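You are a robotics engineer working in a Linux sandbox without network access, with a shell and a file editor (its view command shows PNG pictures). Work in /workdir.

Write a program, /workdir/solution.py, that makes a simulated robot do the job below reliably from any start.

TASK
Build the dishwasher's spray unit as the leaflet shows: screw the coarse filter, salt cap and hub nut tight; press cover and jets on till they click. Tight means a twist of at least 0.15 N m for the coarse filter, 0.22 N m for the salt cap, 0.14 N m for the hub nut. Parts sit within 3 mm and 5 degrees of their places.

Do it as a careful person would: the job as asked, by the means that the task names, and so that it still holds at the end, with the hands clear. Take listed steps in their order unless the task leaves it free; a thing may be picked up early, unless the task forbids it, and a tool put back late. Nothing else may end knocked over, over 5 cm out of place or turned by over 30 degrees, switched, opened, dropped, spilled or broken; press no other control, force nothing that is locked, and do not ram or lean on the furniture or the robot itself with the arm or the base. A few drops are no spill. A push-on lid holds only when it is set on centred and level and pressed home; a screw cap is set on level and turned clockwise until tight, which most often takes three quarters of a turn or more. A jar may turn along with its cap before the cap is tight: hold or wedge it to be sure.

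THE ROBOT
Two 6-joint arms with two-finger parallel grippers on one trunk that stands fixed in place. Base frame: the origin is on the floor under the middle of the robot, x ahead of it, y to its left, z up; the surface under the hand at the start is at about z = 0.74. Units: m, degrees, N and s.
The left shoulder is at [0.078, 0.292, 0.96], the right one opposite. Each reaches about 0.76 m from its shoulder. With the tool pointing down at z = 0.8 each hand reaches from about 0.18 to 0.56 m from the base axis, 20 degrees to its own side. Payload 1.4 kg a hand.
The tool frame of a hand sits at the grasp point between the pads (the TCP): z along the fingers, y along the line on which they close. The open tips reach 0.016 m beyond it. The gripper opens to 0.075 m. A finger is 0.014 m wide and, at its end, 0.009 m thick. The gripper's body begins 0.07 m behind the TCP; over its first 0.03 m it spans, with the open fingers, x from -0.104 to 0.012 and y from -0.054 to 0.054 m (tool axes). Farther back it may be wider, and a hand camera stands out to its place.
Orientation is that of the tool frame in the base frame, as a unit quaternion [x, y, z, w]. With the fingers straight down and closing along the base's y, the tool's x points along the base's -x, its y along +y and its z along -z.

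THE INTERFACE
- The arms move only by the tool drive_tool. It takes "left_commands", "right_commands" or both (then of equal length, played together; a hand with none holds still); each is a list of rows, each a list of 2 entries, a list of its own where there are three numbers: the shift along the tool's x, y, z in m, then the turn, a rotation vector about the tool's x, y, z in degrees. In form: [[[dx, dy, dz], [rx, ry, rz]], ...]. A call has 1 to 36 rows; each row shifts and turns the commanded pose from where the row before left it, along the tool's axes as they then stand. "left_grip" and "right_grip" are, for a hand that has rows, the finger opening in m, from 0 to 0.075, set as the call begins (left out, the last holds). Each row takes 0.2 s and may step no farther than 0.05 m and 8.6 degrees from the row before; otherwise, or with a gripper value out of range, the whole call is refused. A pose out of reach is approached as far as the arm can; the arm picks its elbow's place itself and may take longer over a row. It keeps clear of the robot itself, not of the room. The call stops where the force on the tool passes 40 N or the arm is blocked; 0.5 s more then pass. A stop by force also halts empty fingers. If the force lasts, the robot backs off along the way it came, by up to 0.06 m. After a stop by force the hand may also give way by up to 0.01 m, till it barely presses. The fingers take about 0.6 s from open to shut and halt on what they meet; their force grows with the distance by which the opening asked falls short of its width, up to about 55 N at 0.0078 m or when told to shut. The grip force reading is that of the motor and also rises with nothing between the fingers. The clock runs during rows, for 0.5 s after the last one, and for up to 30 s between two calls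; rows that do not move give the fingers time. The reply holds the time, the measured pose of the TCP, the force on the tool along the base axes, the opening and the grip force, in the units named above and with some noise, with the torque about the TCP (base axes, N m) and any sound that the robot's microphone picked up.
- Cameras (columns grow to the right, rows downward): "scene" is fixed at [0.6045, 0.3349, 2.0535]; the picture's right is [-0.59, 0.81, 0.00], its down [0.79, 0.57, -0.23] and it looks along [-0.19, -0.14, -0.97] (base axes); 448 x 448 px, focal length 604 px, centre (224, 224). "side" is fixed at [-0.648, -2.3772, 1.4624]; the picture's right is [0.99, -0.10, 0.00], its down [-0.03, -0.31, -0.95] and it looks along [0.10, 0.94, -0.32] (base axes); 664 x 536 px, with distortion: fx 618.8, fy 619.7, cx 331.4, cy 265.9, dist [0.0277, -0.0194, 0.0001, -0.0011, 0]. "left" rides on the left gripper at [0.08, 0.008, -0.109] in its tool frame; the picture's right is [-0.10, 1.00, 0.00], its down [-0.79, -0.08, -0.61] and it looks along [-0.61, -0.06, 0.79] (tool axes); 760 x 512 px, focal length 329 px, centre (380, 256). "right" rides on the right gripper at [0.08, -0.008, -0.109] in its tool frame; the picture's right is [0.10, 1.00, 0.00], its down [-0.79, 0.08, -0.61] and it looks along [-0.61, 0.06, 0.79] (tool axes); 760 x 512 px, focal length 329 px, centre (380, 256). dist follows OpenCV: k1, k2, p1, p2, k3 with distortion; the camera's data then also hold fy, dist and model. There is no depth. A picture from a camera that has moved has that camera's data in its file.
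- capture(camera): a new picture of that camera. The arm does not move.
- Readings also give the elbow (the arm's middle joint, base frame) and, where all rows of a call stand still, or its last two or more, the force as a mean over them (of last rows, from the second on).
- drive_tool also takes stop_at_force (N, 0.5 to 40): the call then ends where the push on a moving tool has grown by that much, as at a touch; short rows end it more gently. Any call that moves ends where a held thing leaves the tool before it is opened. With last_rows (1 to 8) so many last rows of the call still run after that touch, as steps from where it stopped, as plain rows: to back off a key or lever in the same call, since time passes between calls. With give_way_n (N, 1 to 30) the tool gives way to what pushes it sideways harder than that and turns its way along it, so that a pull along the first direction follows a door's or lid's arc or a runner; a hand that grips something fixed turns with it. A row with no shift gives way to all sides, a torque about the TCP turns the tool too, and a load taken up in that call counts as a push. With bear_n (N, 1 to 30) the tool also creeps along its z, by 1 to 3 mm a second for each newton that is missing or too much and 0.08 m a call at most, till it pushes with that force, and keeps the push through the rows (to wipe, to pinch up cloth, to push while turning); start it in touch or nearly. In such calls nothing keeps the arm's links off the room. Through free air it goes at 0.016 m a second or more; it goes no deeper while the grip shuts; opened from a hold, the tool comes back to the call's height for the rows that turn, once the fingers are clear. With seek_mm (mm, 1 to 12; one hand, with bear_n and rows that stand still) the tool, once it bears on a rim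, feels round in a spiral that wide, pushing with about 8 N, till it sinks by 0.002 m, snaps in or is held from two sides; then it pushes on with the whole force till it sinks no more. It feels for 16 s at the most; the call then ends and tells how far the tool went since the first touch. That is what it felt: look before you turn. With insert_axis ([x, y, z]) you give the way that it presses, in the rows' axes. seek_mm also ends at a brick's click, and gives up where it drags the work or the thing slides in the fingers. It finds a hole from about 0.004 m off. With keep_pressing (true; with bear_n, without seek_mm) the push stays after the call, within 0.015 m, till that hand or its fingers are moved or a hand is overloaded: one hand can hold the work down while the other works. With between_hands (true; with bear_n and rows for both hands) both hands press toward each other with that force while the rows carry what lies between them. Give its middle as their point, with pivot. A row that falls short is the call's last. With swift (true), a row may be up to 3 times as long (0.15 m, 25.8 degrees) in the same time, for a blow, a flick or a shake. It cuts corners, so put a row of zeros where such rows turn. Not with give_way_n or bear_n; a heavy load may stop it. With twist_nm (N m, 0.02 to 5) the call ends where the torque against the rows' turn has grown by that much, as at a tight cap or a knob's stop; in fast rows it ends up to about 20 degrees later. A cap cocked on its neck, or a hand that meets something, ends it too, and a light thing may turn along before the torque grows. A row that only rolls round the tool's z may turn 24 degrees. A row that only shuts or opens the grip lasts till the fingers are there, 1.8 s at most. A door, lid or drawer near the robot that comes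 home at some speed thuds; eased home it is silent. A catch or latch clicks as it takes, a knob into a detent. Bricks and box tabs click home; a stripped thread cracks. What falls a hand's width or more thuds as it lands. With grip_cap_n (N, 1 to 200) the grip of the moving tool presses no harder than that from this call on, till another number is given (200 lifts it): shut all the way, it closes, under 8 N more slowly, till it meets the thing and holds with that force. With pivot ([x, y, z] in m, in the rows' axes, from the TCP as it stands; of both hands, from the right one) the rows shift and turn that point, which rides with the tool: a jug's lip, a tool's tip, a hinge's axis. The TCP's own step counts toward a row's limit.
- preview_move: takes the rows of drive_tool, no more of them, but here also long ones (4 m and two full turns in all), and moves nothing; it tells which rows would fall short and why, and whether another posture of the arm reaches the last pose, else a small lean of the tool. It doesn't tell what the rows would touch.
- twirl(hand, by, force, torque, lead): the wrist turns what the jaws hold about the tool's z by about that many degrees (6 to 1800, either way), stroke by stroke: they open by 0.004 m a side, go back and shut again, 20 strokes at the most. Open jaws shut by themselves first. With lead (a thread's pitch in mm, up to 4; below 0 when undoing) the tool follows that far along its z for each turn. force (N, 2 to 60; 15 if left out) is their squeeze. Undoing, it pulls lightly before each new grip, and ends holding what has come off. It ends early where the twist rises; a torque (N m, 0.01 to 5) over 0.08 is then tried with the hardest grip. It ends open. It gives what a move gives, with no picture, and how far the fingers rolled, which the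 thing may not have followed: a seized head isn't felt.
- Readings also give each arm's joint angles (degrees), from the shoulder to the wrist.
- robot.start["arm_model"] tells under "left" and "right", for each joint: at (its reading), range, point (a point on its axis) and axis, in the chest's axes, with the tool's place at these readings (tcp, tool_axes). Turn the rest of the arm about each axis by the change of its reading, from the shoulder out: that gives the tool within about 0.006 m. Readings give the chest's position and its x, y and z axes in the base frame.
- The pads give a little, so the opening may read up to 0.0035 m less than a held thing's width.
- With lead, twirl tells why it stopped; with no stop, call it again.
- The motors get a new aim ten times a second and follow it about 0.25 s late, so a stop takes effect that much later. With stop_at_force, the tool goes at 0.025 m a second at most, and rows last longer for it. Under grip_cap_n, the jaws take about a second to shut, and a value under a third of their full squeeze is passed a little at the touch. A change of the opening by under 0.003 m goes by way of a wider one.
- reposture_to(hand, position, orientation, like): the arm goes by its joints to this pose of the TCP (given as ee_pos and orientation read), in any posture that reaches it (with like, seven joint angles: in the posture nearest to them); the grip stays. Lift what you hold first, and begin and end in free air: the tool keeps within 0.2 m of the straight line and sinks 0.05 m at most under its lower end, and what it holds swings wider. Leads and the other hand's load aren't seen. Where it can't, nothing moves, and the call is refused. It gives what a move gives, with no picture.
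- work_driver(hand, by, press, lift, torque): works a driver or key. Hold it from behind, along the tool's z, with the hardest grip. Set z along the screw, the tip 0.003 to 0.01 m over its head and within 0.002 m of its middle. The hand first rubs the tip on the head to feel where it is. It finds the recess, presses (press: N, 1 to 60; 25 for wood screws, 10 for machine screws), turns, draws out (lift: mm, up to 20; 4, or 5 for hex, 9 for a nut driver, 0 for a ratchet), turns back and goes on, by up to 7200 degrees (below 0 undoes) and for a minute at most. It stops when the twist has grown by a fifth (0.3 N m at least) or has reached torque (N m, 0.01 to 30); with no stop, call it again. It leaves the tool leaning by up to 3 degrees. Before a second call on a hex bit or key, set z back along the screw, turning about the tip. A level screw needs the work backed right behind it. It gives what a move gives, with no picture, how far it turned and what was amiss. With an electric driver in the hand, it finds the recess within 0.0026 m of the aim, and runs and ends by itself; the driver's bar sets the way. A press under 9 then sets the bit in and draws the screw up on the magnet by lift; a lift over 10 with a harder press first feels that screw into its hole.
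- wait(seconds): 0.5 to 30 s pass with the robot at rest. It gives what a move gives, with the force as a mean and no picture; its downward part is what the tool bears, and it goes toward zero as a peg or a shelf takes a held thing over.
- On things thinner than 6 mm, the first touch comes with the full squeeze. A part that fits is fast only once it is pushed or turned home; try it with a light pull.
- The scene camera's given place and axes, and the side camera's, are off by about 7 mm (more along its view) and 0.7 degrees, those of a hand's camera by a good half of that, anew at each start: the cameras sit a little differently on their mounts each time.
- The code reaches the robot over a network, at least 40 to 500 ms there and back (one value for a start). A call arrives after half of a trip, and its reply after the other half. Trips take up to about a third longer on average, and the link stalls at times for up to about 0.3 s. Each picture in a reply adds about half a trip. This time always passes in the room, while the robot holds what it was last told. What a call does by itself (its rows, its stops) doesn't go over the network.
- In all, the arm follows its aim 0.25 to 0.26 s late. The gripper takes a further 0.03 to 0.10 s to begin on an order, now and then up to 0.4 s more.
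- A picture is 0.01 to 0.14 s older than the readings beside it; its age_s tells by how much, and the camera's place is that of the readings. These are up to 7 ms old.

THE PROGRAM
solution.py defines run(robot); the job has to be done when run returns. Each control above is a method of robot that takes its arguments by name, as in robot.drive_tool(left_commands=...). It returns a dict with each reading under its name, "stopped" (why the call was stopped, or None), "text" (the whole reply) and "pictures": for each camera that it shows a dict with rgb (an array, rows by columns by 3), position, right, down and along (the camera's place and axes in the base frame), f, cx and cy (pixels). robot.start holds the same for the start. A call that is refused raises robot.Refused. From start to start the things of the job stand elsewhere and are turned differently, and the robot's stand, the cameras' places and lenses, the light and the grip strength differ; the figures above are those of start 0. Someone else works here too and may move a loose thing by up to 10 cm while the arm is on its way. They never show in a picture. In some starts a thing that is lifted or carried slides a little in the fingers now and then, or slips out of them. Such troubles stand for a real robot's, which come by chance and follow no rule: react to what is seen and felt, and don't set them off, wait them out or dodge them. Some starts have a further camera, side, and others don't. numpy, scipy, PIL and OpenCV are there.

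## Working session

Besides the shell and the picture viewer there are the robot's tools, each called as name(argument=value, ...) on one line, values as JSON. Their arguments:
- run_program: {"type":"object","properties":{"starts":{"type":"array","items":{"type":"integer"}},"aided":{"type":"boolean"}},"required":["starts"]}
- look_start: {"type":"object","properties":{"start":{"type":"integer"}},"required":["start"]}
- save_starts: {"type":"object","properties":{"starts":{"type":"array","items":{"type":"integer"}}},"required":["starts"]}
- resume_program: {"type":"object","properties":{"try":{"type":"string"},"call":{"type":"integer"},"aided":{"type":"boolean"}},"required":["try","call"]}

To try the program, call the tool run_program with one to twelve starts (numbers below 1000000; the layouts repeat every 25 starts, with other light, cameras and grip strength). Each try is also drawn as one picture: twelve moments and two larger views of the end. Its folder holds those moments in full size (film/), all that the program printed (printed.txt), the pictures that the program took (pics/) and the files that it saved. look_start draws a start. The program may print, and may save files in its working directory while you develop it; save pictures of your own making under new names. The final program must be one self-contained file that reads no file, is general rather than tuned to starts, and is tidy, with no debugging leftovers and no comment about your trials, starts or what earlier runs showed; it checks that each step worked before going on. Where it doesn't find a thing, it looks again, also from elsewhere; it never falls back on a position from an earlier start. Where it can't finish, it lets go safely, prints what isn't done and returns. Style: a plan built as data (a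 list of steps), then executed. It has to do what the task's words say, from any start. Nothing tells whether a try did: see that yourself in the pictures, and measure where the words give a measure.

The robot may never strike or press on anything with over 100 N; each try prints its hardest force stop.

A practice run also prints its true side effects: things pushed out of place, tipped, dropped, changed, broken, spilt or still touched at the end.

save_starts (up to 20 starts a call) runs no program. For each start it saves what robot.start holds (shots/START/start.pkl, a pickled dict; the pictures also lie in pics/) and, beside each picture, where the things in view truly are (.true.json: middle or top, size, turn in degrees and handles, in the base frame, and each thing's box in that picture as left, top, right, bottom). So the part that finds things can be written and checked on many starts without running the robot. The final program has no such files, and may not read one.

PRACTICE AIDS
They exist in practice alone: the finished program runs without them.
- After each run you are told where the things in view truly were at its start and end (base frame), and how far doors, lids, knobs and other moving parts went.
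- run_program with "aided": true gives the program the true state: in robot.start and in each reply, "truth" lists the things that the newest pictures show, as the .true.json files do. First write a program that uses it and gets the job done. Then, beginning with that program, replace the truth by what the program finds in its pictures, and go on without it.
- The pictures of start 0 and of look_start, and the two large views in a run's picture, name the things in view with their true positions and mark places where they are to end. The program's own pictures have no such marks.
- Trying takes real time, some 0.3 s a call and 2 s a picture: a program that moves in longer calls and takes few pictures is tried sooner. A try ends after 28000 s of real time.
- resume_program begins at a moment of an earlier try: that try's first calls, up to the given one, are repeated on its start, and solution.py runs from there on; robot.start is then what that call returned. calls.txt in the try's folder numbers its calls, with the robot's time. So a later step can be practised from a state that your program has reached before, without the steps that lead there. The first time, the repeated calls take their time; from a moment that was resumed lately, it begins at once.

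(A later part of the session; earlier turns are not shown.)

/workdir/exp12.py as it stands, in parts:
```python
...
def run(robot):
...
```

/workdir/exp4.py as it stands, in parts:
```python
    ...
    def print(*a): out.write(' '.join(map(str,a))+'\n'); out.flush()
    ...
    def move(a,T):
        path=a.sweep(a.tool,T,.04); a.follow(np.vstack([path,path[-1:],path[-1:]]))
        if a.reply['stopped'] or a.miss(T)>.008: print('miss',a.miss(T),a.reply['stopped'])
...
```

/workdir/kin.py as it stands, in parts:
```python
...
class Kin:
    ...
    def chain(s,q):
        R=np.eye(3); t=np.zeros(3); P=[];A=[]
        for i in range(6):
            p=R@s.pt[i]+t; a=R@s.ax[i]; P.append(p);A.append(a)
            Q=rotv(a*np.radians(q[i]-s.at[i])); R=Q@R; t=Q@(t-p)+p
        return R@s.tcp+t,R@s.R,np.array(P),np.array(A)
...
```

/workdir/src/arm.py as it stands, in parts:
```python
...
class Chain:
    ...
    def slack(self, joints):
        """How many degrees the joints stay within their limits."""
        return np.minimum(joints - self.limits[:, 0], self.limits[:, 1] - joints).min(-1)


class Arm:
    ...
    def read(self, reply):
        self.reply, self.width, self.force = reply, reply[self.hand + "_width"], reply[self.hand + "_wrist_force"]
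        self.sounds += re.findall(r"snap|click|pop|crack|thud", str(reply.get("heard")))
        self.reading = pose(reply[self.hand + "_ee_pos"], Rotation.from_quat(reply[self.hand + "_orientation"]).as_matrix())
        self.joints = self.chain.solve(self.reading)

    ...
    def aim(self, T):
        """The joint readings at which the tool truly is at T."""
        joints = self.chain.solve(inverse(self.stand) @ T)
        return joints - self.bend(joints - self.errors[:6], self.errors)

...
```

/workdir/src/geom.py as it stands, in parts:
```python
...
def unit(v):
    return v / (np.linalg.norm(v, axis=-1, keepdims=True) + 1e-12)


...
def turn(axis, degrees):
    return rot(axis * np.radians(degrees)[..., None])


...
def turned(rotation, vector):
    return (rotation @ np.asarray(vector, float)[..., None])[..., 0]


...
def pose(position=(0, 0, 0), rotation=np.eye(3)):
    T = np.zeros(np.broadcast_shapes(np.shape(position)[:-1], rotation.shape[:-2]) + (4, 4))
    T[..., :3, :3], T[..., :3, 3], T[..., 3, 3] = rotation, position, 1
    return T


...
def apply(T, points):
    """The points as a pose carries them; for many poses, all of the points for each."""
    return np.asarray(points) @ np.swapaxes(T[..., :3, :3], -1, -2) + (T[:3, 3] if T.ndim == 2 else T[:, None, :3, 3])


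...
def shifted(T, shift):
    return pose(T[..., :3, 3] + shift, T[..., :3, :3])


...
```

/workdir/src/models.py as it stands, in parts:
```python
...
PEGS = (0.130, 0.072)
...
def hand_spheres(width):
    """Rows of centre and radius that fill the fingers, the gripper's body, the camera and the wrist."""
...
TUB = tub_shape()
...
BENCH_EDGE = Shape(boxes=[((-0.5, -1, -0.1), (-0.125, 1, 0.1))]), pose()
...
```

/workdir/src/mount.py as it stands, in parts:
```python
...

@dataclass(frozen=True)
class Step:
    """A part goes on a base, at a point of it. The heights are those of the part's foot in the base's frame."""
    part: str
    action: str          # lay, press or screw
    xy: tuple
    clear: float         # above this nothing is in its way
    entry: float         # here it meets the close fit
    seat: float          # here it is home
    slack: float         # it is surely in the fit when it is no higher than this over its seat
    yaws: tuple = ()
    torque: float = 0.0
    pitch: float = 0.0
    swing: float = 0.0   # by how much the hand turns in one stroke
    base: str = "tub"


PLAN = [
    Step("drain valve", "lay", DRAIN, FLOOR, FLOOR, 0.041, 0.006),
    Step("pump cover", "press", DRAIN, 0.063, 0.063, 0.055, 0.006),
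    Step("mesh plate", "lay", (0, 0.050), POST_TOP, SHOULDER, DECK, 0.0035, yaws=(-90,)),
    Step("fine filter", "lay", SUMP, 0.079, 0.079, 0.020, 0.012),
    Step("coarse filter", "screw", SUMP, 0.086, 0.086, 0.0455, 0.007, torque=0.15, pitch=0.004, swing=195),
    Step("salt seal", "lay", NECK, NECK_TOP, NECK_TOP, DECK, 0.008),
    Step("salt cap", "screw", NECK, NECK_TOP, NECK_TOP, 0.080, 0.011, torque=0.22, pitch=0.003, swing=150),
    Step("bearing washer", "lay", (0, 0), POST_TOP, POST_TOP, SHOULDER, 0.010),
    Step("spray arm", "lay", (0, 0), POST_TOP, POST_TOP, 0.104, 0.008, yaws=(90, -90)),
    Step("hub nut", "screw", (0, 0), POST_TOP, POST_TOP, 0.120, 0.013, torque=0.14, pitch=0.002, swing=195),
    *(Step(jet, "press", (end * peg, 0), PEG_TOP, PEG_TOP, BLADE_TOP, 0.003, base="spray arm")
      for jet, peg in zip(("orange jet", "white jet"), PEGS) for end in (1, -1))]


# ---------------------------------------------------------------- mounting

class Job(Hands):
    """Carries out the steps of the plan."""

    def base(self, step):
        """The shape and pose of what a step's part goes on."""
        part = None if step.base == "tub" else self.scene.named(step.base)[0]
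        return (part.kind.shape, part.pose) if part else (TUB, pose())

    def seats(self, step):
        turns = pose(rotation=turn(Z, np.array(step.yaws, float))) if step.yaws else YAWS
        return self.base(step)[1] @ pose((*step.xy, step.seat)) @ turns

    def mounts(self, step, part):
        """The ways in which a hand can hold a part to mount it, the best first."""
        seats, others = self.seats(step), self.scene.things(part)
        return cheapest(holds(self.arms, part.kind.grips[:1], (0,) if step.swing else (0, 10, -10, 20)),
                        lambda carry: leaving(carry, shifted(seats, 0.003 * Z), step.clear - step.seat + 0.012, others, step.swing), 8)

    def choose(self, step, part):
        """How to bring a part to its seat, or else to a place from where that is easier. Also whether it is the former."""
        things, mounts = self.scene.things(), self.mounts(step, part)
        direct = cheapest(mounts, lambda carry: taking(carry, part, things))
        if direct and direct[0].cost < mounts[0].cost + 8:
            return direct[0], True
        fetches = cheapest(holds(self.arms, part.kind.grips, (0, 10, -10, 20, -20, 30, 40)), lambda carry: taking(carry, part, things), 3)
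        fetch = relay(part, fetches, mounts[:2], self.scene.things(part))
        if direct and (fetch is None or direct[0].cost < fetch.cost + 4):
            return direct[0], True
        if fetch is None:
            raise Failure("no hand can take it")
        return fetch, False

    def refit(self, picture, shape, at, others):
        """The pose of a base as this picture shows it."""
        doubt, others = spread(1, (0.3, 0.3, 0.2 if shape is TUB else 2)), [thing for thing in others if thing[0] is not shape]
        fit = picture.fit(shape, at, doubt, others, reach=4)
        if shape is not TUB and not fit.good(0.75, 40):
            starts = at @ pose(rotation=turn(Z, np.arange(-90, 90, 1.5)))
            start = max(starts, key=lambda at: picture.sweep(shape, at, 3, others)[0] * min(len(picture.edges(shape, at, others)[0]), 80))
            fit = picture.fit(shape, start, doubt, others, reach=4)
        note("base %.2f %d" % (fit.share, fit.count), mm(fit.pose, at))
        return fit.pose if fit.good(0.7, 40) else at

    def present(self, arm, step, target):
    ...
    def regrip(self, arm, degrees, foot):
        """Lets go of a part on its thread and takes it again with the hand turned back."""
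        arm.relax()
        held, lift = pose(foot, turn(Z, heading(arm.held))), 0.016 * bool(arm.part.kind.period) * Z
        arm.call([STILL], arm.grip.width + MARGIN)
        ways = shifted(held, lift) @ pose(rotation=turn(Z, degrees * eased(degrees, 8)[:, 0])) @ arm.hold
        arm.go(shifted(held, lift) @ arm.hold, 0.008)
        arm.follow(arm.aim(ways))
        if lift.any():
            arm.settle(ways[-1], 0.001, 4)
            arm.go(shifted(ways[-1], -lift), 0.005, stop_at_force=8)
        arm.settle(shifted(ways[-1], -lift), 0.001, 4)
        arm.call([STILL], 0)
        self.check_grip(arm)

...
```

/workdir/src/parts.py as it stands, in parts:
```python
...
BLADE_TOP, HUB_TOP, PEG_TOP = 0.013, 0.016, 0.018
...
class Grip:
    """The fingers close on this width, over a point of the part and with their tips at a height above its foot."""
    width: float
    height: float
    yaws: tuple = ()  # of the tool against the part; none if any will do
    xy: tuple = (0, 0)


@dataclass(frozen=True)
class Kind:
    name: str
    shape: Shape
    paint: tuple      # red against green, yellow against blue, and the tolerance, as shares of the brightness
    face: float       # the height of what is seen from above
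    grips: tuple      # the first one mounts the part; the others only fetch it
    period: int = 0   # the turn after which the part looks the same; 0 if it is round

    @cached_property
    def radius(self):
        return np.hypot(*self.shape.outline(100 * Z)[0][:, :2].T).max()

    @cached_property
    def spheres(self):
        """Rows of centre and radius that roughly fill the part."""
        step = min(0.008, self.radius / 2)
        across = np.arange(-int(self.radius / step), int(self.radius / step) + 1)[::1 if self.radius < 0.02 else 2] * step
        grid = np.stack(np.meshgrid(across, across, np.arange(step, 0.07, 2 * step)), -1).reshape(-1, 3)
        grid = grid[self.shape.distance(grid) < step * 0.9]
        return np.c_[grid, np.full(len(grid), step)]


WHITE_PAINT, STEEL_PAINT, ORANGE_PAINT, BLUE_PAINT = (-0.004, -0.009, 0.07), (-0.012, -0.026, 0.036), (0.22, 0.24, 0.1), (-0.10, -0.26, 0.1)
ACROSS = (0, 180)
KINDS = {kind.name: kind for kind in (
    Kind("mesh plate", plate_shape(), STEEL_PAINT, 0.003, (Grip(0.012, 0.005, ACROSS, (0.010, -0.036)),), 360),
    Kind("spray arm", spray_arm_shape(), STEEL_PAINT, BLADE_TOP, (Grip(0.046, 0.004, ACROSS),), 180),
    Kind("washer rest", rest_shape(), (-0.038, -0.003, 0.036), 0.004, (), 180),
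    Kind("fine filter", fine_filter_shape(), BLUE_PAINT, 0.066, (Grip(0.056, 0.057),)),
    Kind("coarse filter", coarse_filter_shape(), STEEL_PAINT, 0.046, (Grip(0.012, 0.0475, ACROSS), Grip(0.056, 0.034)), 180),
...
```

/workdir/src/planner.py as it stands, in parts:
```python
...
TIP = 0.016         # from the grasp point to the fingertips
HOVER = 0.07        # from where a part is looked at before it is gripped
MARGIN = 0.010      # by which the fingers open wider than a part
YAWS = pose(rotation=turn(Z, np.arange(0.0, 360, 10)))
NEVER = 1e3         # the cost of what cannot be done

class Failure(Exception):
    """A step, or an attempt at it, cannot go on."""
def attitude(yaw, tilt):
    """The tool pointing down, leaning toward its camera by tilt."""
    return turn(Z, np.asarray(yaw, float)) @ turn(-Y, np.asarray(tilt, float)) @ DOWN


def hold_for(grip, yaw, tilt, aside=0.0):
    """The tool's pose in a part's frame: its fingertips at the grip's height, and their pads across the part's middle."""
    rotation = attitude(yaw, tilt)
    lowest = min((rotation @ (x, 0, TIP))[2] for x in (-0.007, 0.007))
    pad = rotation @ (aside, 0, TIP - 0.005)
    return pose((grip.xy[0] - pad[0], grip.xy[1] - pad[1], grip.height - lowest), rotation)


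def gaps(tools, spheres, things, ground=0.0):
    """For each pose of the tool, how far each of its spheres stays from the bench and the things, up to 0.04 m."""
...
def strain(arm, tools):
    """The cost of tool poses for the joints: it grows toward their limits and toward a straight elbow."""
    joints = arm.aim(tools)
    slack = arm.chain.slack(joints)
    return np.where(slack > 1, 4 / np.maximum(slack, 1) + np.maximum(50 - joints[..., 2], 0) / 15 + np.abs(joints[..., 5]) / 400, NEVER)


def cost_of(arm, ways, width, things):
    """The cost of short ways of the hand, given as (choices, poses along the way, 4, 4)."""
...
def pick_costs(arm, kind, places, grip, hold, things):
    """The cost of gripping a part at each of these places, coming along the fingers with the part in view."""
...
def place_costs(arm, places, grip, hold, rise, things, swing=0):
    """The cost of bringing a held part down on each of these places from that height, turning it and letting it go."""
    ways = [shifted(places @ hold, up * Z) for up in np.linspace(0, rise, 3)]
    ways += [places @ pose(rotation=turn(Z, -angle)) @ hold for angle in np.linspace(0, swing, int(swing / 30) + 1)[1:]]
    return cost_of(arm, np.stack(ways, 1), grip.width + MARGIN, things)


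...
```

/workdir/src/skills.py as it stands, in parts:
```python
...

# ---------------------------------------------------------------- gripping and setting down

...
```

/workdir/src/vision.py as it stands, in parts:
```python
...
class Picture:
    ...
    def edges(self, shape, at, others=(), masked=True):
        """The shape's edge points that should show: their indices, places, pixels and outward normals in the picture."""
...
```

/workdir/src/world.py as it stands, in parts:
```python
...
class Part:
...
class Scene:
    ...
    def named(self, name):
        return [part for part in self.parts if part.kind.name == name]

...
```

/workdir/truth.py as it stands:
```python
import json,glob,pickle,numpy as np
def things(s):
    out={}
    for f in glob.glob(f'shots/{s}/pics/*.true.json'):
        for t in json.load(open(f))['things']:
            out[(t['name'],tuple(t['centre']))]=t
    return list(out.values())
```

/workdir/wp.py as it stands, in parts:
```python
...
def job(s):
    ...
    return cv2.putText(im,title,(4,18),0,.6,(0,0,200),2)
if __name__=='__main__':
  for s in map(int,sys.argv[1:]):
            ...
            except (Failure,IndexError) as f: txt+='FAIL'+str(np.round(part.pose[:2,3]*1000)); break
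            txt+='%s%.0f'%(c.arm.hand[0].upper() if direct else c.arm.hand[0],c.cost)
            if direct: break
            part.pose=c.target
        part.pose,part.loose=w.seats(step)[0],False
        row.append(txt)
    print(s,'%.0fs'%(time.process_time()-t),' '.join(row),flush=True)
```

```bash
cd /workdir; cp -r src old/src_c5; python3 - <<'EOF'
import re
def sub(f,a,b,n=1):
    s=open(f).read(); assert a in s,(f,a); open(f,'w').write(s.replace(a,b) if n==0 else s.replace(a,b,n))
P='src/parts.py'
sub(P,'''    xy: tuple = (0, 0)

''','''    xy: tuple = (0, 0)
    roll: float = 0   # by which the fingers' line slopes till the part has lined up with them

    @property
    def opening(self):
        return self.width + max(0.007, 0.18 * self.width)

''')
sub(P,'''    @cached_property
    def spheres(self):''','''    @cached_property
    def fetch_grips(self):
        """All grips, and for a plain round part also those with one finger higher than the other."""
        grips, plain = list(self.grips), self.grips[-1]
        for roll in () if plain.yaws else (8, -8, 16, -16, 24, -24):
            sine = abs(np.sin(np.radians(roll)))
            low, high = 0.001 + (plain.opening / 2 + 0.004) * sine, self.face - 0.0045 - plain.width / 2 * sine
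            if low <= high:
                grips.append(replace(plain, height=float(np.clip(plain.height, low, high)), roll=roll))
        return grips

    @cached_property
    def spheres(self):''')
sub(P,'''ACROSS = (0, 180)
''','''ACROSS, ALONG = (0, 180), (90, 270, 70, 110, 250, 290)
PEG_GRIPS = tuple(Grip(0.0077, BLADE_TOP + 0.0005, ALONG, (end * PEGS[1], 0)) for end in (1, -1))
''')
sub(P,"(Grip(0.046, 0.004, ACROSS),), 180)","(Grip(0.046, 0.004, ACROSS), *PEG_GRIPS), 180)")
P='src/planner.py'
sub(P,"MARGIN = 0.010      # by which the fingers open wider than a part\n","")
sub(P,'''def hold_for(grip, yaw, tilt, aside=0.0):
    """The tool's pose in a part's frame: its fingertips at the grip's height, and their pads across the part's middle."""
    rotation = attitude(yaw, tilt)
    lowest = min((rotation @ (x, 0, TIP))[2] for x in (-0.007, 0.007))
    pad = rotation @ (aside, 0, TIP - 0.005)
    return pose((grip.xy[0] - pad[0], grip.xy[1] - pad[1], grip.height - lowest), rotation)
''','''def hold_for(grip, yaw, tilt, roll=0.0):
    """The tool's pose in a part's frame: its fingertips at the grip's height, and their pads across the part's middle."""
    rotation = attitude(0, tilt)
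    lowest = min((rotation @ (x, 0, TIP))[2] for x in (-0.007, 0.007))
    pad = rotation @ (0, 0, TIP - 0.005)
    return pose((*grip.xy, grip.height), turn(Z, float(yaw)) @ turn(X, float(roll))) @ pose((-pad[0], 0, -lowest), rotation)
''')
sub(P,"grip.width + MARGIN","grip.opening",0)
sub('src/mount.py',"arm.grip.width + MARGIN","arm.grip.opening",0)
sub('src/skills.py',"grip.width + MARGIN","grip.opening",0)
s=open('src/skills.py').read()
i=s.index('@dataclass\nclass Carry'); j=s.index('# ---------------------------------------------------------------- gripping and setting down')
s=s[:i]+'''@dataclass
class Carry:
    """One arm takes a part from where it lies (turned as in source) to a target, holding it so."""
    cost: float
    arm: Arm
    grip: Grip
    hold: np.ndarray
    bite: np.ndarray = None   # how the fingers first meet the part
    swing: float = 0          # by how much the hand can turn it at the target
    source: np.ndarray = None
    target: np.ndarray = None


def holds(arms, grips, tilts, swings=(0,)):
    """All ways to hold a part, the plainest first."""
    found = [Carry(abs(tilt) / 5 + abs(grip.roll) / 2 + 3 * (grip != grips[0]) + (swings[0] - swing) / 40,
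                   arm, grip, hold_for(grip, yaw, tilt), hold_for(grip, yaw, tilt, grip.roll), swing)
             for grip in grips for tilt in tilts for yaw in grip.yaws or (0,) for swing in swings for arm in arms]
    return sorted(found, key=lambda carry: carry.cost)


def taking(carry, part, things):
    """The carry with the best way to pick the part up."""
    sources = part.pose[None] if carry.grip.yaws else part.pose @ YAWS
    costs = pick_costs(carry.arm, part.kind, sources, carry.grip, carry.bite, things)
    return replace(carry, cost=carry.cost + costs.min(), source=sources[costs.argmin()])


def leaving(carry, targets, rise, things):
    """The carry with the best of these places to bring the part down on."""
    costs = place_costs(carry.arm, targets, carry.grip, carry.hold, rise, things, carry.swing)
    return replace(carry, cost=carry.cost + costs.min(), target=targets[costs.argmin()])


def cheapest(carries, complete, count=1):
    """The cheapest possible ones of some carries, given in the order of their own cost, once each is completed."""
    found = []
    for carry in carries:
        if len(found) >= count and carry.cost > found[count - 1].cost:
            break
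        found = sorted(found + [done for done in [complete(carry)] if done.cost < NEVER], key=lambda done: done.cost)
    return found[:count]


def fetches_of(arms, part, things, count=3):
    """The best ways for each arm to pick a part up at all."""
    return sorted((carry for arm in arms for carry in
                   cheapest(holds([arm], part.kind.fetch_grips, TILTS), lambda carry: taking(carry, part, things), count)), key=lambda carry: carry.cost)


def relay(part, fetches, mounts, things, later=()):
    """The best of the fetches, with a free place on the bench from which one of the mounts can later take the part."""
    spots = pose(np.stack(np.meshgrid(np.arange(-0.12, 0.26, 0.02), np.arange(-0.36, 0.37, 0.02), 0), -1).reshape(-1, 3))
    places = spots[:, None] @ YAWS[::2]
    sample = places if part.kind.radius > 0.05 else places[:, :1]
    room = gaps(sample.reshape(-1, 4, 4), part.kind.spheres, [*things, BENCH_EDGE], -1).min(1).reshape(len(spots), -1)
    places, room = places[room.max(1) > 0.012], room[room.max(1) > 0.012]
    crowding = 5 * (1 - room / 0.04) + NEVER * (room < 0.012)
    best = Carry(NEVER, None, None, None)
    for fetch, mount in product(fetches, mounts):
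        def total(leave, take, crowding):
            leave, take = (costs.reshape(len(crowding), -1) for costs in (leave, take))
            return fetch.cost + mount.cost + crowding + leave + (take if mount.grip.yaws else take.min(1, keepdims=True))
        if fetch.cost + mount.cost > best.cost - 2 or not len(places):
            continue
        bounds = total(strain(fetch.arm, places @ fetch.hold), strain(mount.arm, places @ mount.hold), crowding).min(1)
        for rows in np.array_split(np.argsort(bounds), len(bounds) // 8 + 1):
            if bounds[rows[0]] > best.cost - 4:
                break
            near = places[rows].reshape(-1, 4, 4)
            costs = total(place_costs(fetch.arm, near, fetch.grip, fetch.hold, 0.04, things),
                          pick_costs(mount.arm, part.kind, near, mount.grip, mount.hold, [*things, *later]), crowding[rows])
            if costs.min() < best.cost:
                best = replace(fetch, cost=costs.min(), target=near[costs.argmin()])
    return best


'''+s[j:]
open('src/skills.py','w').write(s)
sub('src/planner.py',"NEVER = 1e3","TILTS = (0, 10, -10, 20, -20, 30, 38, 44)\nNEVER = 1e3")
s=open('src/mount.py').read()
i=s.index('    def mounts(self'); j=s.index('    def refit(')
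s=s[:i]+'''    def mounts(self, step, part, later=()):
        """The ways in which a hand can hold a part to mount it, the best first."""
        seats, things, grip = shifted(self.seats(step), 0.003 * Z), [*self.scene.things(part), *later], part.kind.grips[0]
        swings = (0,) if not step.pitch else (195,) if grip.yaws else (195, 150, 110, 70)
        carries = holds(self.arms, [grip], (0, 10) if step.pitch else (0, 10, -10, 20), swings)
        return cheapest(carries, lambda carry: leaving(carry, seats, step.clear - step.seat + 0.012, things), 16)

    def choose(self, step, part, later=()):
        """How to bring a part to its seat, or else to a place from where that is easier. Also whether it is the former."""
        things, mounts = self.scene.things(), self.mounts(step, part, later)
        if not mounts:
            raise Failure("no hand can reach its place")
        direct = cheapest(mounts, lambda carry: taking(carry, part, [*things, *later]))
        if direct and direct[0].cost < mounts[0].cost + 8:
            return direct[0], True
        varied = {(carry.arm, carry.hold[0, 0] > 0): carry for carry in reversed(mounts)}
        fetch = relay(part, fetches_of(self.arms, part, things), list(varied.values())[::-1], self.scene.things(part), later)
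        if direct and direct[0].cost < fetch.cost + 4:
            return direct[0], True
        if fetch.arm is None:
            raise Failure("no hand can take it")
        return fetch, False

'''+s[j:]
s=s.replace("    swing: float = 0.0   # by how much the hand turns in one stroke\n","").replace(", swing=195","").replace(", swing=150","")
open('src/mount.py','w').write(s)
s=open('wp.py').read()
s=s.replace("txt+='%s%.0f'%(c.arm.hand[0].upper() if direct else c.arm.hand[0],c.cost)","txt+='%s%.0f'%(c.arm.hand[0].upper() if direct else c.arm.hand[0],c.cost)+('r%d'%c.grip.roll if c.grip.roll else '')+('t%.0f'%np.degrees(np.arccos(-c.hold[2,2])) if c.hold[2,2]>-.9 or step.pitch and direct and c.hold[2,2]>-.99 else '')+('s%d'%c.swing if 0<c.swing<195 else '')+('P' if c.grip in PEG_GRIPS else '')")
s=s.replace("part.pose,part.loose=w.seats(step)[0],False\n        row","part.pose,part.loose=w.seats(step)[0],False\n        if txt[-2] not in 'LR' or len(txt.split(':')[1])>4: row")
open('wp.py','w').write(s)
EOF
cat > wpa.sh <<'EOF'
(python3 wp.py $(seq 0 12) > tmp/w0.txt 2>&1 &  python3 wp.py $(seq 13 24) > tmp/w1.txt 2>&1; wait); cat tmp/w0.txt tmp/w1.txt
EOF
bash wpa.sh
```

```text
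0 25s mesh:L10 coarse:l9t30L4 salt:r11L4 orange:r31r-16L3 orange:R10
1 8s salt:R8t10
2 8s salt:r9L4s150
3 27s pump:R11 fine:l31r24t44L4 coarse:l26r-24L4 salt:R7t10 bearing:l16t44L5 spray:l16t38PL5 hub:l10L5 orange:l13L3
4 32s mesh:l15L10 coarse:L6t10 salt:R5t10 orange:FAIL[-97.  55.] white:FAIL[-106.  -15.] white:r11R3
5 9s fine:r11L4 coarse:L7t10 salt:R5t10 orange:FAIL[-83.  47.]
6 9s mesh:L10 salt:R5t10 orange:FAIL[-101.   55.]
7 11s pump:R12 fine:r16t44L4 coarse:L6t10 salt:R7t10 hub:r10L4 white:r14L4 white:r14t38R4
8 17s fine:l10t30L4 coarse:r10t30L4 salt:L5t10 bearing:r11L5 spray:l12PL3 hub:r11t30L4 white:FAIL[ 92. -29.] white:R10
9 13s coarse:r13t38L4 salt:r12t30L4s150 bearing:r12L5 spray:l12t30PL3 orange:L10
10 12s pump:r13R6 mesh:L10 coarse:r10L4 salt:R5t10 hub:R6t10 orange:FAIL[-127.   39.]
11 15s fine:l11t38L4 coarse:r13t30L4 salt:r14t30L4 spray:l11PL3 orange:r11L4 white:r10L4
12 23s pump:r17t38L5 mesh:L10 coarse:r11t30L5 salt:r12t30L4 spray:l12t30PL3 orange:l13t38L3
13 21s salt:R11s70 white:FAIL[  17. -123.]
14 15s coarse:l13t38L4 salt:r14t30L4s150 orange:r15L3
15 13s pump:l15t30L5 coarse:r11L5 salt:R8s150 hub:r10L4 orange:r10L3
16 16s drain:r20t38L7 pump:FAIL[ 215. -225.] fine:l13t44L4 coarse:L6t10 salt:FAIL[121.  22.] bearing:r12L5 spray:l14t30PL3
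17 25s mesh:L10 fine:l11t38L4 coarse:L7t10 bearing:r11L5 spray:l11PL3 orange:L11
18 10s mesh:L10 salt:R5t10 hub:R7t10 orange:FAIL[ -37. -119.]
19 10s coarse:l11t38L4 salt:r13L4 spray:l12t30PL3
20 26s pump:R10 fine:l10t30L4 coarse:L7t10 salt:r12t30L4 spray:l11PL3 orange:FAIL[ 91. -32.] white:R10
21 5s salt:r11t30L4s150
22 19s pump:r12R5 mesh:FAIL[ 29. 279.] coarse:r13R6t10 salt:R5t10 spray:FAIL[184. 240.] orange:R10 white jet:unknown
23 19s mesh:L10 fine:r13t38L4 coarse:r14t38L4 salt:R5t10 spray:l11PL3 hub:R8t10s150 orange:l28r-16L3 orange:r11t30R3 white:r16L6
24 7s salt:l8L4s150 hub:r12L4 orange jet:unknown
```

```bash
cd /workdir; cat > an22.py <<'EOF'
from wp import *
import dev
def scan(s,name,k=0,idx=0,elbow=28):
    w=job(s)
    for a in w.arms: a.chain.limits[2,0]=elbow
    for step in PLAN[:k]:
        part=w.scene.named(step.part)[0]; part.pose,part.loose=w.seats(step)[0],False
    p=w.scene.named(name)[idx]; out=[]
    for g in p.kind.fetch_grips:
      for yaw in (g.yaws or (0,)):
        for tilt in range(-30,50,4):
            T=(p.pose[None] if g.yaws else p.pose@pose(rotation=turn(Z,np.arange(0.,360,4))))@hold_for(g,yaw,tilt,g.roll)
            for a in w.arms:
                sl=a.chain.slack(a.aim(T)); ok=sl>-25
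                if ok.any():
                    room=gaps(T[ok],hand_spheres(g.opening),w.scene.things(p)).min(1)
                    for r,q,y in zip(room,sl[ok],np.flatnonzero(ok)): out.append((r*1000,q,a.hand[0],yaw+y*4,tilt,g.roll,g.xy[0]))
    good=[o for o in out if o[1]>1]; free=[o for o in out if o[0]>0]
    f=lambda o:'room %.1f slack %.1f %s yaw %d tilt %d roll %d x %.2f'%o
    print(s,name,np.round(apply(w.calibration.tub,p.pose[:3,3])[:2],3),'| best room:',f(max(good)) if good else None,'| best slack:',f(max(free,key=lambda o:o[1])) if free else None,flush=True)
scan(16,'pump cover'); scan(16,'salt cap'); scan(22,'mesh plate',2); scan(22,'spray arm',8); scan(3,'coarse filter'); scan(3,'fine filter')
for s,n in ((5,'orange jet'),(0,'orange jet'),(23,'orange jet'),(8,'white jet'),(20,'orange jet'),(6,'orange jet')):
    for i in (0,1): scan(s,n,0,i)
EOF
python3 an22.py
```

```text
16 pump cover [ 0.68 -0.09] | best room: room 1.0 slack 17.3 r yaw 16 tilt 42 roll 8 x 0.00 | best slack: room 1.0 slack 17.3 r yaw 16 tilt 42 roll 8 x 0.00
16 salt cap [0.58 0.16] | best room: room 5.6 slack 9.9 l yaw 56 tilt 14 roll 0 x 0.00 | best slack: room 0.1 slack 37.5 l yaw 64 tilt 22 roll -8 x 0.00
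22 mesh plate [0.64 0.02] | best room: room 7.6 slack 5.8 l yaw 0 tilt 38 roll 0 x 0.01 | best slack: room 7.6 slack 29.8 l yaw 0 tilt 46 roll 0 x 0.01
22 spray arm [ 0.72 -0.12] | best room: room -23.0 slack 7.8 r yaw 110 tilt 38 roll 0 x 0.07 | best slack: room 4.7 slack -14.5 r yaw 90 tilt 18 roll 0 x 0.07
3 coarse filter [0.57 0.05] | best room: room 5.6 slack 7.5 l yaw 156 tilt 22 roll -24 x 0.00 | best slack: room 1.8 slack 33.9 l yaw 156 tilt 30 roll -24 x 0.00
3 fine filter [ 0.66 -0.06] | best room: room 40.0 slack 36.9 r yaw 16 tilt 46 roll -16 x 0.00 | best slack: room 36.8 slack 44.0 r yaw 20 tilt 46 roll -24 x 0.00
5 orange jet [ 0.33 -0.02] | best room: room 6.6 slack 54.4 r yaw 124 tilt 38 roll 0 x 0.00 | best slack: room 2.7 slack 70.6 l yaw 332 tilt 18 roll 16 x 0.00
5 orange jet [0.28 0.18] | best room: room -0.9 slack 7.6 r yaw 184 tilt 2 roll 0 x 0.00 | best slack: None
0 orange jet [0.27 0.23] | best room: room 0.2 slack 15.9 r yaw 76 tilt 18 roll -16 x 0.00 | best slack: room 0.2 slack 15.9 r yaw 76 tilt 18 roll -16 x 0.00
0 orange jet [0.38 0.05] | best room: room 6.6 slack 54.8 r yaw 296 tilt 46 roll 0 x 0.00 | best slack: room 2.3 slack 73.5 r yaw 224 tilt 18 roll 24 x 0.00
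23 orange jet [ 0.63 -0.17] | best room: room 6.6 slack 9.8 r yaw 24 tilt 38 roll 0 x 0.00 | best slack: room 1.2 slack 64.6 r yaw 104 tilt 46 roll -24 x 0.00
23 orange jet [ 0.33 -0.  ] | best room: room 2.4 slack 2.2 l yaw 72 tilt -18 roll -8 x 0.00 | best slack: room 0.0 slack 20.4 r yaw 52 tilt -26 roll 24 x 0.00
8 white jet [ 0.37 -0.17] | best room: room 5.6 slack 8.8 l yaw 208 tilt 38 roll 0 x 0.00 | best slack: room 3.1 slack 67.6 l yaw 300 tilt 46 roll -16 x 0.00
8 white jet [0.5  0.16] | best room: room 4.0 slack 4.9 l yaw 348 tilt -6 roll 0 x 0.00 | best slack: room 1.8 slack 30.4 l yaw 312 tilt 6 roll -16 x 0.00
20 orange jet [0.5  0.05] | best room: room 0.0 slack 29.5 l yaw 328 tilt 10 roll -24 x 0.00 | best slack: room 0.0 slack 29.5 l yaw 328 tilt 10 roll -24 x 0.00
20 orange jet [ 0.54 -0.28] | best room: room 6.6 slack 67.4 r yaw 336 tilt 38 roll 0 x 0.00 | best slack: room 4.2 slack 73.5 r yaw 332 tilt 30 roll 8 x 0.00
6 orange jet [0.21 0.14] | best room: room -10.2 slack 2.3 r yaw 224 tilt 30 roll 0 x 0.00 | best slack: None
6 orange jet [ 0.51 -0.01] | best room: room 6.6 slack 64.5 r yaw 4 tilt 38 roll 0 x 0.00 | best slack: room 1.5 slack 71.5 r yaw 40 tilt 38 roll -24 x 0.00
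```

```bash
cd /workdir; cat > ed.py <<'EOF'
def sub(f,a,b,n=1):
    f=f if '/' in f or f.endswith('.py') else f'src/{f}.py'
    s=open(f).read(); assert a in s,(f,a); open(f,'w').write(s.replace(a,b) if n==0 else s.replace(a,b,n))
def between(f,a,b,new):
    f=f if '/' in f or f.endswith('.py') else f'src/{f}.py'
    s=open(f).read(); i=s.index(a); j=s.index(b,i) if b else len(s); open(f,'w').write(s[:i]+new+s[j:])
EOF
python3 - <<'EOF'
from ed import *
sub('planner',"TILTS = (0, 10, -10, 20, -20, 30, 38, 44)","TILTS = (0, 7, -7, 14, -14, 21, -21, 28, 34, 39, 43)")
sub('planner',"np.arange(0.0, 360, 10)","np.arange(0.0, 360, 6)")
sub('skills',"YAWS[::2]","YAWS[::3]")
sub('parts','''        """All grips, and for a plain round part also those with one finger higher than the other."""
        grips, plain = list(self.grips), self.grips[-1]
''','''        """All grips; for a round part also one with the pads' front edges, and those with one finger higher than the other."""
        plain = self.grips[-1]
        grips = list(self.grips) + ([] if plain.yaws else [replace(plain, xy=(0.003, 0))])
''')
sub('parts',"(8, -8, 16, -16, 24, -24)","(7, -7, 15, -15, 23, -23)")
between('mount','    def base(self','    def refit(','''    def base(self, step):
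        """The shape and pose of what a step's part goes on."""
        if step.base == "tub":
            return TUB, pose()
        part, earlier = self.scene.named(step.base)[0], next(other for other in PLAN if other.part == step.base)
        return part.kind.shape, self.seats(earlier)[0] if part.loose else part.pose

    def seats(self, step):
        turns = pose(rotation=turn(Z, np.array(step.yaws, float))) if step.yaws else YAWS
        return self.base(step)[1] @ pose((*step.xy, step.seat)) @ turns

    def around(self, step, part):
        """The things that will stand around a part when its step has come."""
        earlier = [other for other in PLAN[:PLAN.index(step)] if other.part != step.part and any(p.loose for p in self.scene.named(other.part))]
        gone = [p for other in earlier for p in self.scene.named(other.part)]
        return self.scene.things(part, *gone) + [(KINDS[other.part].shape, self.seats(other)[0]) for other in earlier]

    def mounts(self, step, part):
        """The ways in which a hand can hold a part to mount it, the best first."""
        seats, things, grip = shifted(self.seats(step), 0.003 * Z), self.around(step, part), part.kind.grips[0]
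        swings = (0,) if not step.pitch else (195,) if grip.yaws else (195, 150, 110, 70)
        carries = holds(self.arms, [grip], (0, 10) if step.pitch else (0, 10, -10, 20), swings)
        return cheapest(carries, lambda carry: leaving(carry, seats, step.clear - step.seat + 0.012, things), 16)

    def make_room(self):
        """Moves each part at once that would be hard to take by the time of its step."""
        for step in PLAN:
            for part in self.scene.named(step.part):
                later = self.around(step, part)
                then = min([carry.cost for carry in fetches_of(self.arms, part, later, 1)] + [NEVER])
                if then > 12:
                    fetches = fetches_of(self.arms, part, self.scene.things(part))
                    now = min([carry.cost for carry in fetches] + [NEVER])
                    fetch = relay(part, fetches, self.mounts(step, part), self.scene.things(part), later)
                    if now > 22 and self.rake(part, later):
                        continue
                    if fetch.arm and now < then - 4:
                        self.move(part, fetch)

''')
sub('skills','''def taking(carry, part, things):
    """The carry with the best way to pick the part up."""
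''','''def taking(carry, part, things):
    """The carry with the best way to pick the part up from among the other things."""
''')
sub('skills',"carry.grip, carry.bite, things)","carry.grip, carry.bite, things + [(part.kind.shape, part.pose)])")
between('skills','def relay(','    spots =','''def relay(part, fetches, mounts, things, later):
    """The best of the fetches, with a free place on the bench from which one of the mounts can take the part among the later things."""
''')
sub('skills',"for fetch, mount in product(fetches, mounts):","varied = {(mount.arm, mount.hold[0, 0] > 0): mount for mount in reversed(mounts)}\n    for fetch, mount in product(fetches, sorted(varied.values(), key=lambda mount: mount.cost)):")
sub('skills',"mount.hold, [*things, *later])","mount.hold, later)")
sub('skills','''    return best


# ---''','''    return best


def choose(arms, part, mounts, things):
    """How to bring a part to one of the mounts, or else to a place from where that is easier. Also whether it is the former."""
    direct = cheapest(mounts, lambda carry: taking(carry, part, things))
    if direct and direct[0].cost < mounts[0].cost + 8:
        return direct[0], True
    fetch = relay(part, fetches_of(arms, part, things), mounts, things, things)
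    if direct and direct[0].cost < fetch.cost + 4:
        return direct[0], True
    if fetch.arm is None:
        raise Failure("no hand can bring it to its place")
    return fetch, False


def rakings(arms, cup, part, things, later):
    """The ways to set a cup over a part and draw it out to where a hand can take it. Their targets are the cup's whole path."""
    play = cup.kind.shape.tubes[0][2] - part.kind.radius
    rim = np.c_[cup.kind.shape.edges[::3, :3] + SKIM * Z, np.zeros(len(cup.kind.shape.edges[::3]))]
    body = np.vstack([rim, (0, 0, 0.004, part.kind.radius)])
    ways = turned(YAWS[:, :3, :3], X)

    def room(points):
        return gaps(pose(points.reshape(-1, 3)), body, things, -1).min(1).reshape(points.shape[:-1])

    def legs(starts, ways, lengths):
        points = starts[:, None, None] + ways[:, None] * lengths[:, None]
        least = np.minimum.accumulate(room(points), 2)
        return np.nonzero(least > 0.0015)[0], points[least > 0.0015], least[least > 0.0015]

    starts = part.pose[:3, 3] + np.vstack([far * ways[::5] for far in np.linspace(0.002, play - 0.0015, 6)])
    starts = starts[np.argsort(-np.minimum(room(starts), 0.008))[:20]]
    first, bends, least = legs(starts[room(starts) > 0.0015], ways[::5], np.arange(0.015, 0.26, 0.015))
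    second, ends, then = legs(bends, ways[::5], np.array([0.025, 0.05]))
    paths = np.stack([starts[first][second], bends[second], ends], 1)
    costs = 20 * np.linalg.norm(np.diff(paths, axis=1), axis=2).sum(1) - 600 * np.minimum(np.minimum(least[second], then), 0.006) - 100 * room(ends)
    tried = []
    for path in paths[np.argsort(costs)]:
        end = pose(path[2] - play * unit(path[2] - path[1]))
        if len(tried) < 30 and all(np.linalg.norm(end[:3, 3] - other) > 0.015 for other in tried):
            tried.append(end[:3, 3])
            if cheapest(holds(arms, part.kind.grips, TILTS[::2]), lambda carry: taking(carry, Part(part.kind, end), later), most=10):
                stops = np.array([path[0] + 0.11 * Z, path[0] + 0.05 * Z, *np.linspace(path[0], path[1], 4), path[2]]) + SKIM * Z
                places = pose(stops, YAWS[::2, None, :3, :3])

                def along(carry):
                    costs = cost_of(carry.arm, places @ carry.hold, carry.grip.opening, things)
                    return replace(carry, cost=carry.cost + costs.min(), target=places[costs.argmin(), [2, 5, 6]])
                found = cheapest(holds(arms, cup.kind.grips, TILTS), along, 8, most=20)
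                if found:
                    return found, end
    return [], None


# ---''')
between('skills','def cheapest(','def fetches_of','''def cheapest(carries, complete, count=1, most=NEVER):
    """The cheapest possible ones of some carries, given in the order of their own cost, once each is completed."""
    found = []
    for carry in carries:
        if carry.cost > (found[count - 1].cost if len(found) >= count else most):
            break
        found = sorted(found + [done for done in [complete(carry)] if done.cost < most], key=lambda done: done.cost)
    return found[:count]


''')
sub('planner',"NEVER = 1e3","SKIM = 0.009        # the height at which a cup is drawn over the bench and the tub's feet\nNEVER = 1e3")
between('wp.py',"if __name__",None,'''def tag(c,direct,step=None): return '%s%.0f'%(c.arm.hand[0].upper() if direct else c.arm.hand[0],c.cost)+('r%d'%c.grip.roll if c.grip.roll else '')+('t%.0f'%np.degrees(np.arccos(-c.hold[2,2])) if c.hold[2,2]>-.9 or c.swing and c.hold[2,2]>-.99 else '')+('s%d'%c.swing if 0<c.swing<195 else '')+('P' if c.grip in PEG_GRIPS else '')+('a' if c.grip.xy==(0.003,0) else '')
def mv(w,part,c): row.append('EARLY %s:%s'%(part.kind.name.split()[0],tag(c,False))); part.pose=c.target
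def rk(w,part,later):
    cup=w.scene.named('fine filter')[0]
    if part.kind.radius>.02: return False
    m,end=rakings(w.arms,cup,part,w.scene.things(part),later)
    if not m: row.append('NORAKE'); return False
    txt='RAKE %s %s '%(np.round(part.pose[:2,3]*1000),np.round(m[0].target[:,:2,3]*1000).tolist())
    for k in range(2):
        c,d=choose(w.arms,cup,m,w.scene.things(cup)); txt+=tag(c,d)
        if d: break
        cup.pose=c.target
    row.append(txt); part.pose=end; return True
Job.move=mv; Job.rake=rk
if __name__=='__main__':
  for s in map(int,sys.argv[1:]):
    w=job(s); row=[]; t=time.process_time()
    for p in w.scene.parts:
        if p.pose is None and p.kind.grips: p.pose=pose((.15,-.33,0))
    w.make_room()
    for step in PLAN:
        parts=[p for p in w.scene.named(step.part) if p.loose and p.pose is not None]
        part=min(parts,key=lambda part: np.linalg.norm(part.pose[:3,3]-w.seats(step)[0,:3,3])); txt=step.part.split()[0]+':'
        for k in range(3):
            try: c,direct=choose(w.arms,part,w.mounts(step,part),w.scene.things(part))
            except Failure as f: txt+='FAIL'+str(np.round(part.pose[:2,3]*1000)); break
            txt+=tag(c,direct)
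            if direct: break
            part.pose=c.target
        part.pose,part.loose=w.seats(step)[0],False
        if txt[-2] not in 'LR' or len(txt.split(':')[1])>4: row.append(txt)
    print(s,'%.0fs'%(time.process_time()-t),' '.join(row),flush=True)
''')
EOF
bash wpa.sh
```

```text
Still running in the background as job /tmp/bash_jobs.1000/e404b12e2ddf (pid 6446).
```

```bash
cd /workdir; cat tmp/w0.txt tmp/w1.txt; ps aux | grep wp.py | head; free -m
```

```text
0 63s RAKE [-93.  42.] [[-106.0, 34.0], [-121.0, 34.0], [-134.0, 56.0]] L6 mesh:L10 coarse:l9t28L4 salt:r10L4s150 orange:R10
1 28s salt:R8t10
2 29s coarse:r6aL4 salt:r9L4s150
3 65s pump:R11 fine:FAIL[ 197. -144.] coarse:l17r-7L4 salt:R7t10 bearing:l16t43L5 spray:l14t34PL4 hub:l10L5 orange:l13L3
4 174s RAKE [-97.  55.] [[-112.0, 55.0], [-112.0, 160.0], [-100.0, 182.0]] l12t34L3 NORAKE NORAKE mesh:l14L10 coarse:L6t10 salt:R5t10 orange:l11L3 white:FAIL[-106.  -15.] white:r11R3
5 50s EARLY orange:r26 fine:r13L4 coarse:L7t10 salt:R5t10
6 67s RAKE [-101.   55.] [[-112.0, 61.0], [-112.0, 166.0], [-87.0, 210.0]] L3 mesh:L10 salt:R5t10
7 44s pump:R12 fine:r16t43L4 coarse:L6t10 salt:R7t10 hub:r10L4 white:r14L4 white:r13t34R4
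8 45s EARLY white:l12 fine:l10t34L4 coarse:r10L4 salt:L5t10 bearing:r12L5 spray:l12PL3 hub:r11t28L4
13 48s EARLY white:l12 salt:r7L4s150
14 43s coarse:l13t39L4 salt:r14t34L4s150 orange:r13L3
15 43s pump:l15t34L5 coarse:r11aL4 salt:R8s70 hub:r10L4 orange:r10L3
16 37s EARLY salt:l14 drain:r19t39L7 pump:FAIL[ 215. -225.] fine:l13t43L4 coarse:L6t10 salt:L5t10 bearing:r12L5 spray:l13t34PL4
17 53s mesh:L10 fine:l11t34L4 coarse:L7t10 salt:L4s150 bearing:r12L5 spray:l11PL3 orange:L11
18 41s EARLY orange:l12 mesh:L10 salt:R5t10 hub:R6t10
19 35s coarse:l11t39L4 salt:r13L4s150 spray:l14t28PL3
20 72s RAKE [ 91. -32.] [[104.0, -24.0], [117.0, -17.0], [130.0, 5.0]] L9t34 pump:R10 fine:l10t28L4 coarse:L7t10 salt:r13t34L5s150 spray:l11PL4
21 22s salt:r11t28L4s150
22 75s pump:r12R5 mesh:FAIL[ 29. 279.] coarse:r11aR6t10 salt:R5t10 spray:FAIL[184. 240.]
23 92s mesh:L10 fine:r15t34L4 coarse:r14t34L4 salt:R5t10 spray:l12PL3 hub:R8t10 orange:l15aL3 orange:r10t28R3 white:r15L6
agent     6476  0.0  0.0   4320  2600 ?        S    12:55   0:00 grep wp.py
               total        used        free      shared  buff/cache   available
Mem:            3987         460        3436          13         312        3526
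Swap:              0           0           0
```

```bash
cd /workdir; sleep 200; cat tmp/w0.txt | tail -4; tail -1 tmp/w1.txt; cat > an23.py <<'EOF'
from wp import *
import cProfile,pstats
w=job(23)
cProfile.run("w.make_room()","tmp/prof"); pstats.Stats("tmp/prof").sort_stats("cumtime").print_stats(25)
EOF
sed -i 's/^Job.move=mv/row=[]\nJob.move=mv/' wp.py; python3 an23.py | cut -c1-150 | head -45
```

```text
9 36s coarse:r12t34L5 salt:r11t28L4s150 bearing:r12L5 spray:l12t28PL3 orange:L10
10 63s RAKE [-127.   39.] [[-112.0, 39.0], [-112.0, 174.0], [-99.0, 196.0]] L4 pump:r13R5 mesh:L10 coarse:r10L4 salt:R5t10 hub:R6t10 orange:l10L3
11 35s fine:l11t34L4 coarse:r13t28L4 salt:r15t28L4s150 spray:l10PL3 orange:r11L4 white:r10L4
12 46s pump:r16t34L5 mesh:L10 coarse:r10t28L5 salt:r12t28L4s150 spray:l12PL3 orange:l12t34L3
24 26s salt:l8L4s150 hub:r11L4
Mon Dec 21 12:59:43 2026    tmp/prof

         3725406 function calls (3678119 primitive calls) in 49.542 seconds

   Ordered by: cumulative time
   List reduced from 194 to 25 due to restriction <25>

   ncalls  tottime  percall  cumtime  percall filename:lineno(function)
        1    0.000    0.000   49.546   49.546 {built-in method builtins.exec}
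        1    0.000    0.000   49.546   49.546 <string>:1(<module>)
        1    0.001    0.001   49.546   49.546 src/mount.py:65(make_room)
48420/1153    0.060    0.000   47.942    0.042 {built-in method builtins.sorted}
       20    0.000    0.000   47.940    2.397 src/skills.py:49(fetches_of)
       60    0.004    0.000   47.940    0.799 src/skills.py:51(<genexpr>)
     1719    0.190    0.000   47.241    0.027 src/planner.py:65(pick_costs)
       42    0.019    0.000   47.240    1.125 src/skills.py:39(cheapest)
     1717    0.057    0.000   46.814    0.027 src/skills.py:26(taking)
     1737    0.174    0.000   44.832    0.026 src/planner.py:48(cost_of)
      749    5.987    0.008   39.318    0.052 src/planner.py:30(gaps)
   169010   19.683    0.000   19.683    0.000 {method 'reduce' of 'numpy.ufunc' objects}
    13469    7.507    0.001   18.010    0.001 src/shape.py:93(distance)
    41091    0.116    0.000   16.172    0.000 {method 'max' of 'numpy.ndarray' objects}
     1747    0.092    0.000    5.460    0.003 src/planner.py:41(strain)
     1747    0.100    0.000    5.261    0.003 src/arm.py:132(aim)
    20473    4.818    0.000    4.903    0.000 src/geom.py:57(apply)
     1747    0.519    0.000    4.836    0.003 src/arm.py:45(solve)
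    10482    0.187    0.000    2.246    0.000 src/geom.py:41(angle_about)
     1564    0.037    0.000    2.244    0.001 src/planner.py:59(screened)
    19907    0.246    0.000    1.299    0.000 src/geom.py:52(inverse)
     1564    0.015    0.000    1.194    0.001 src/vision.py:28(hidden)
```

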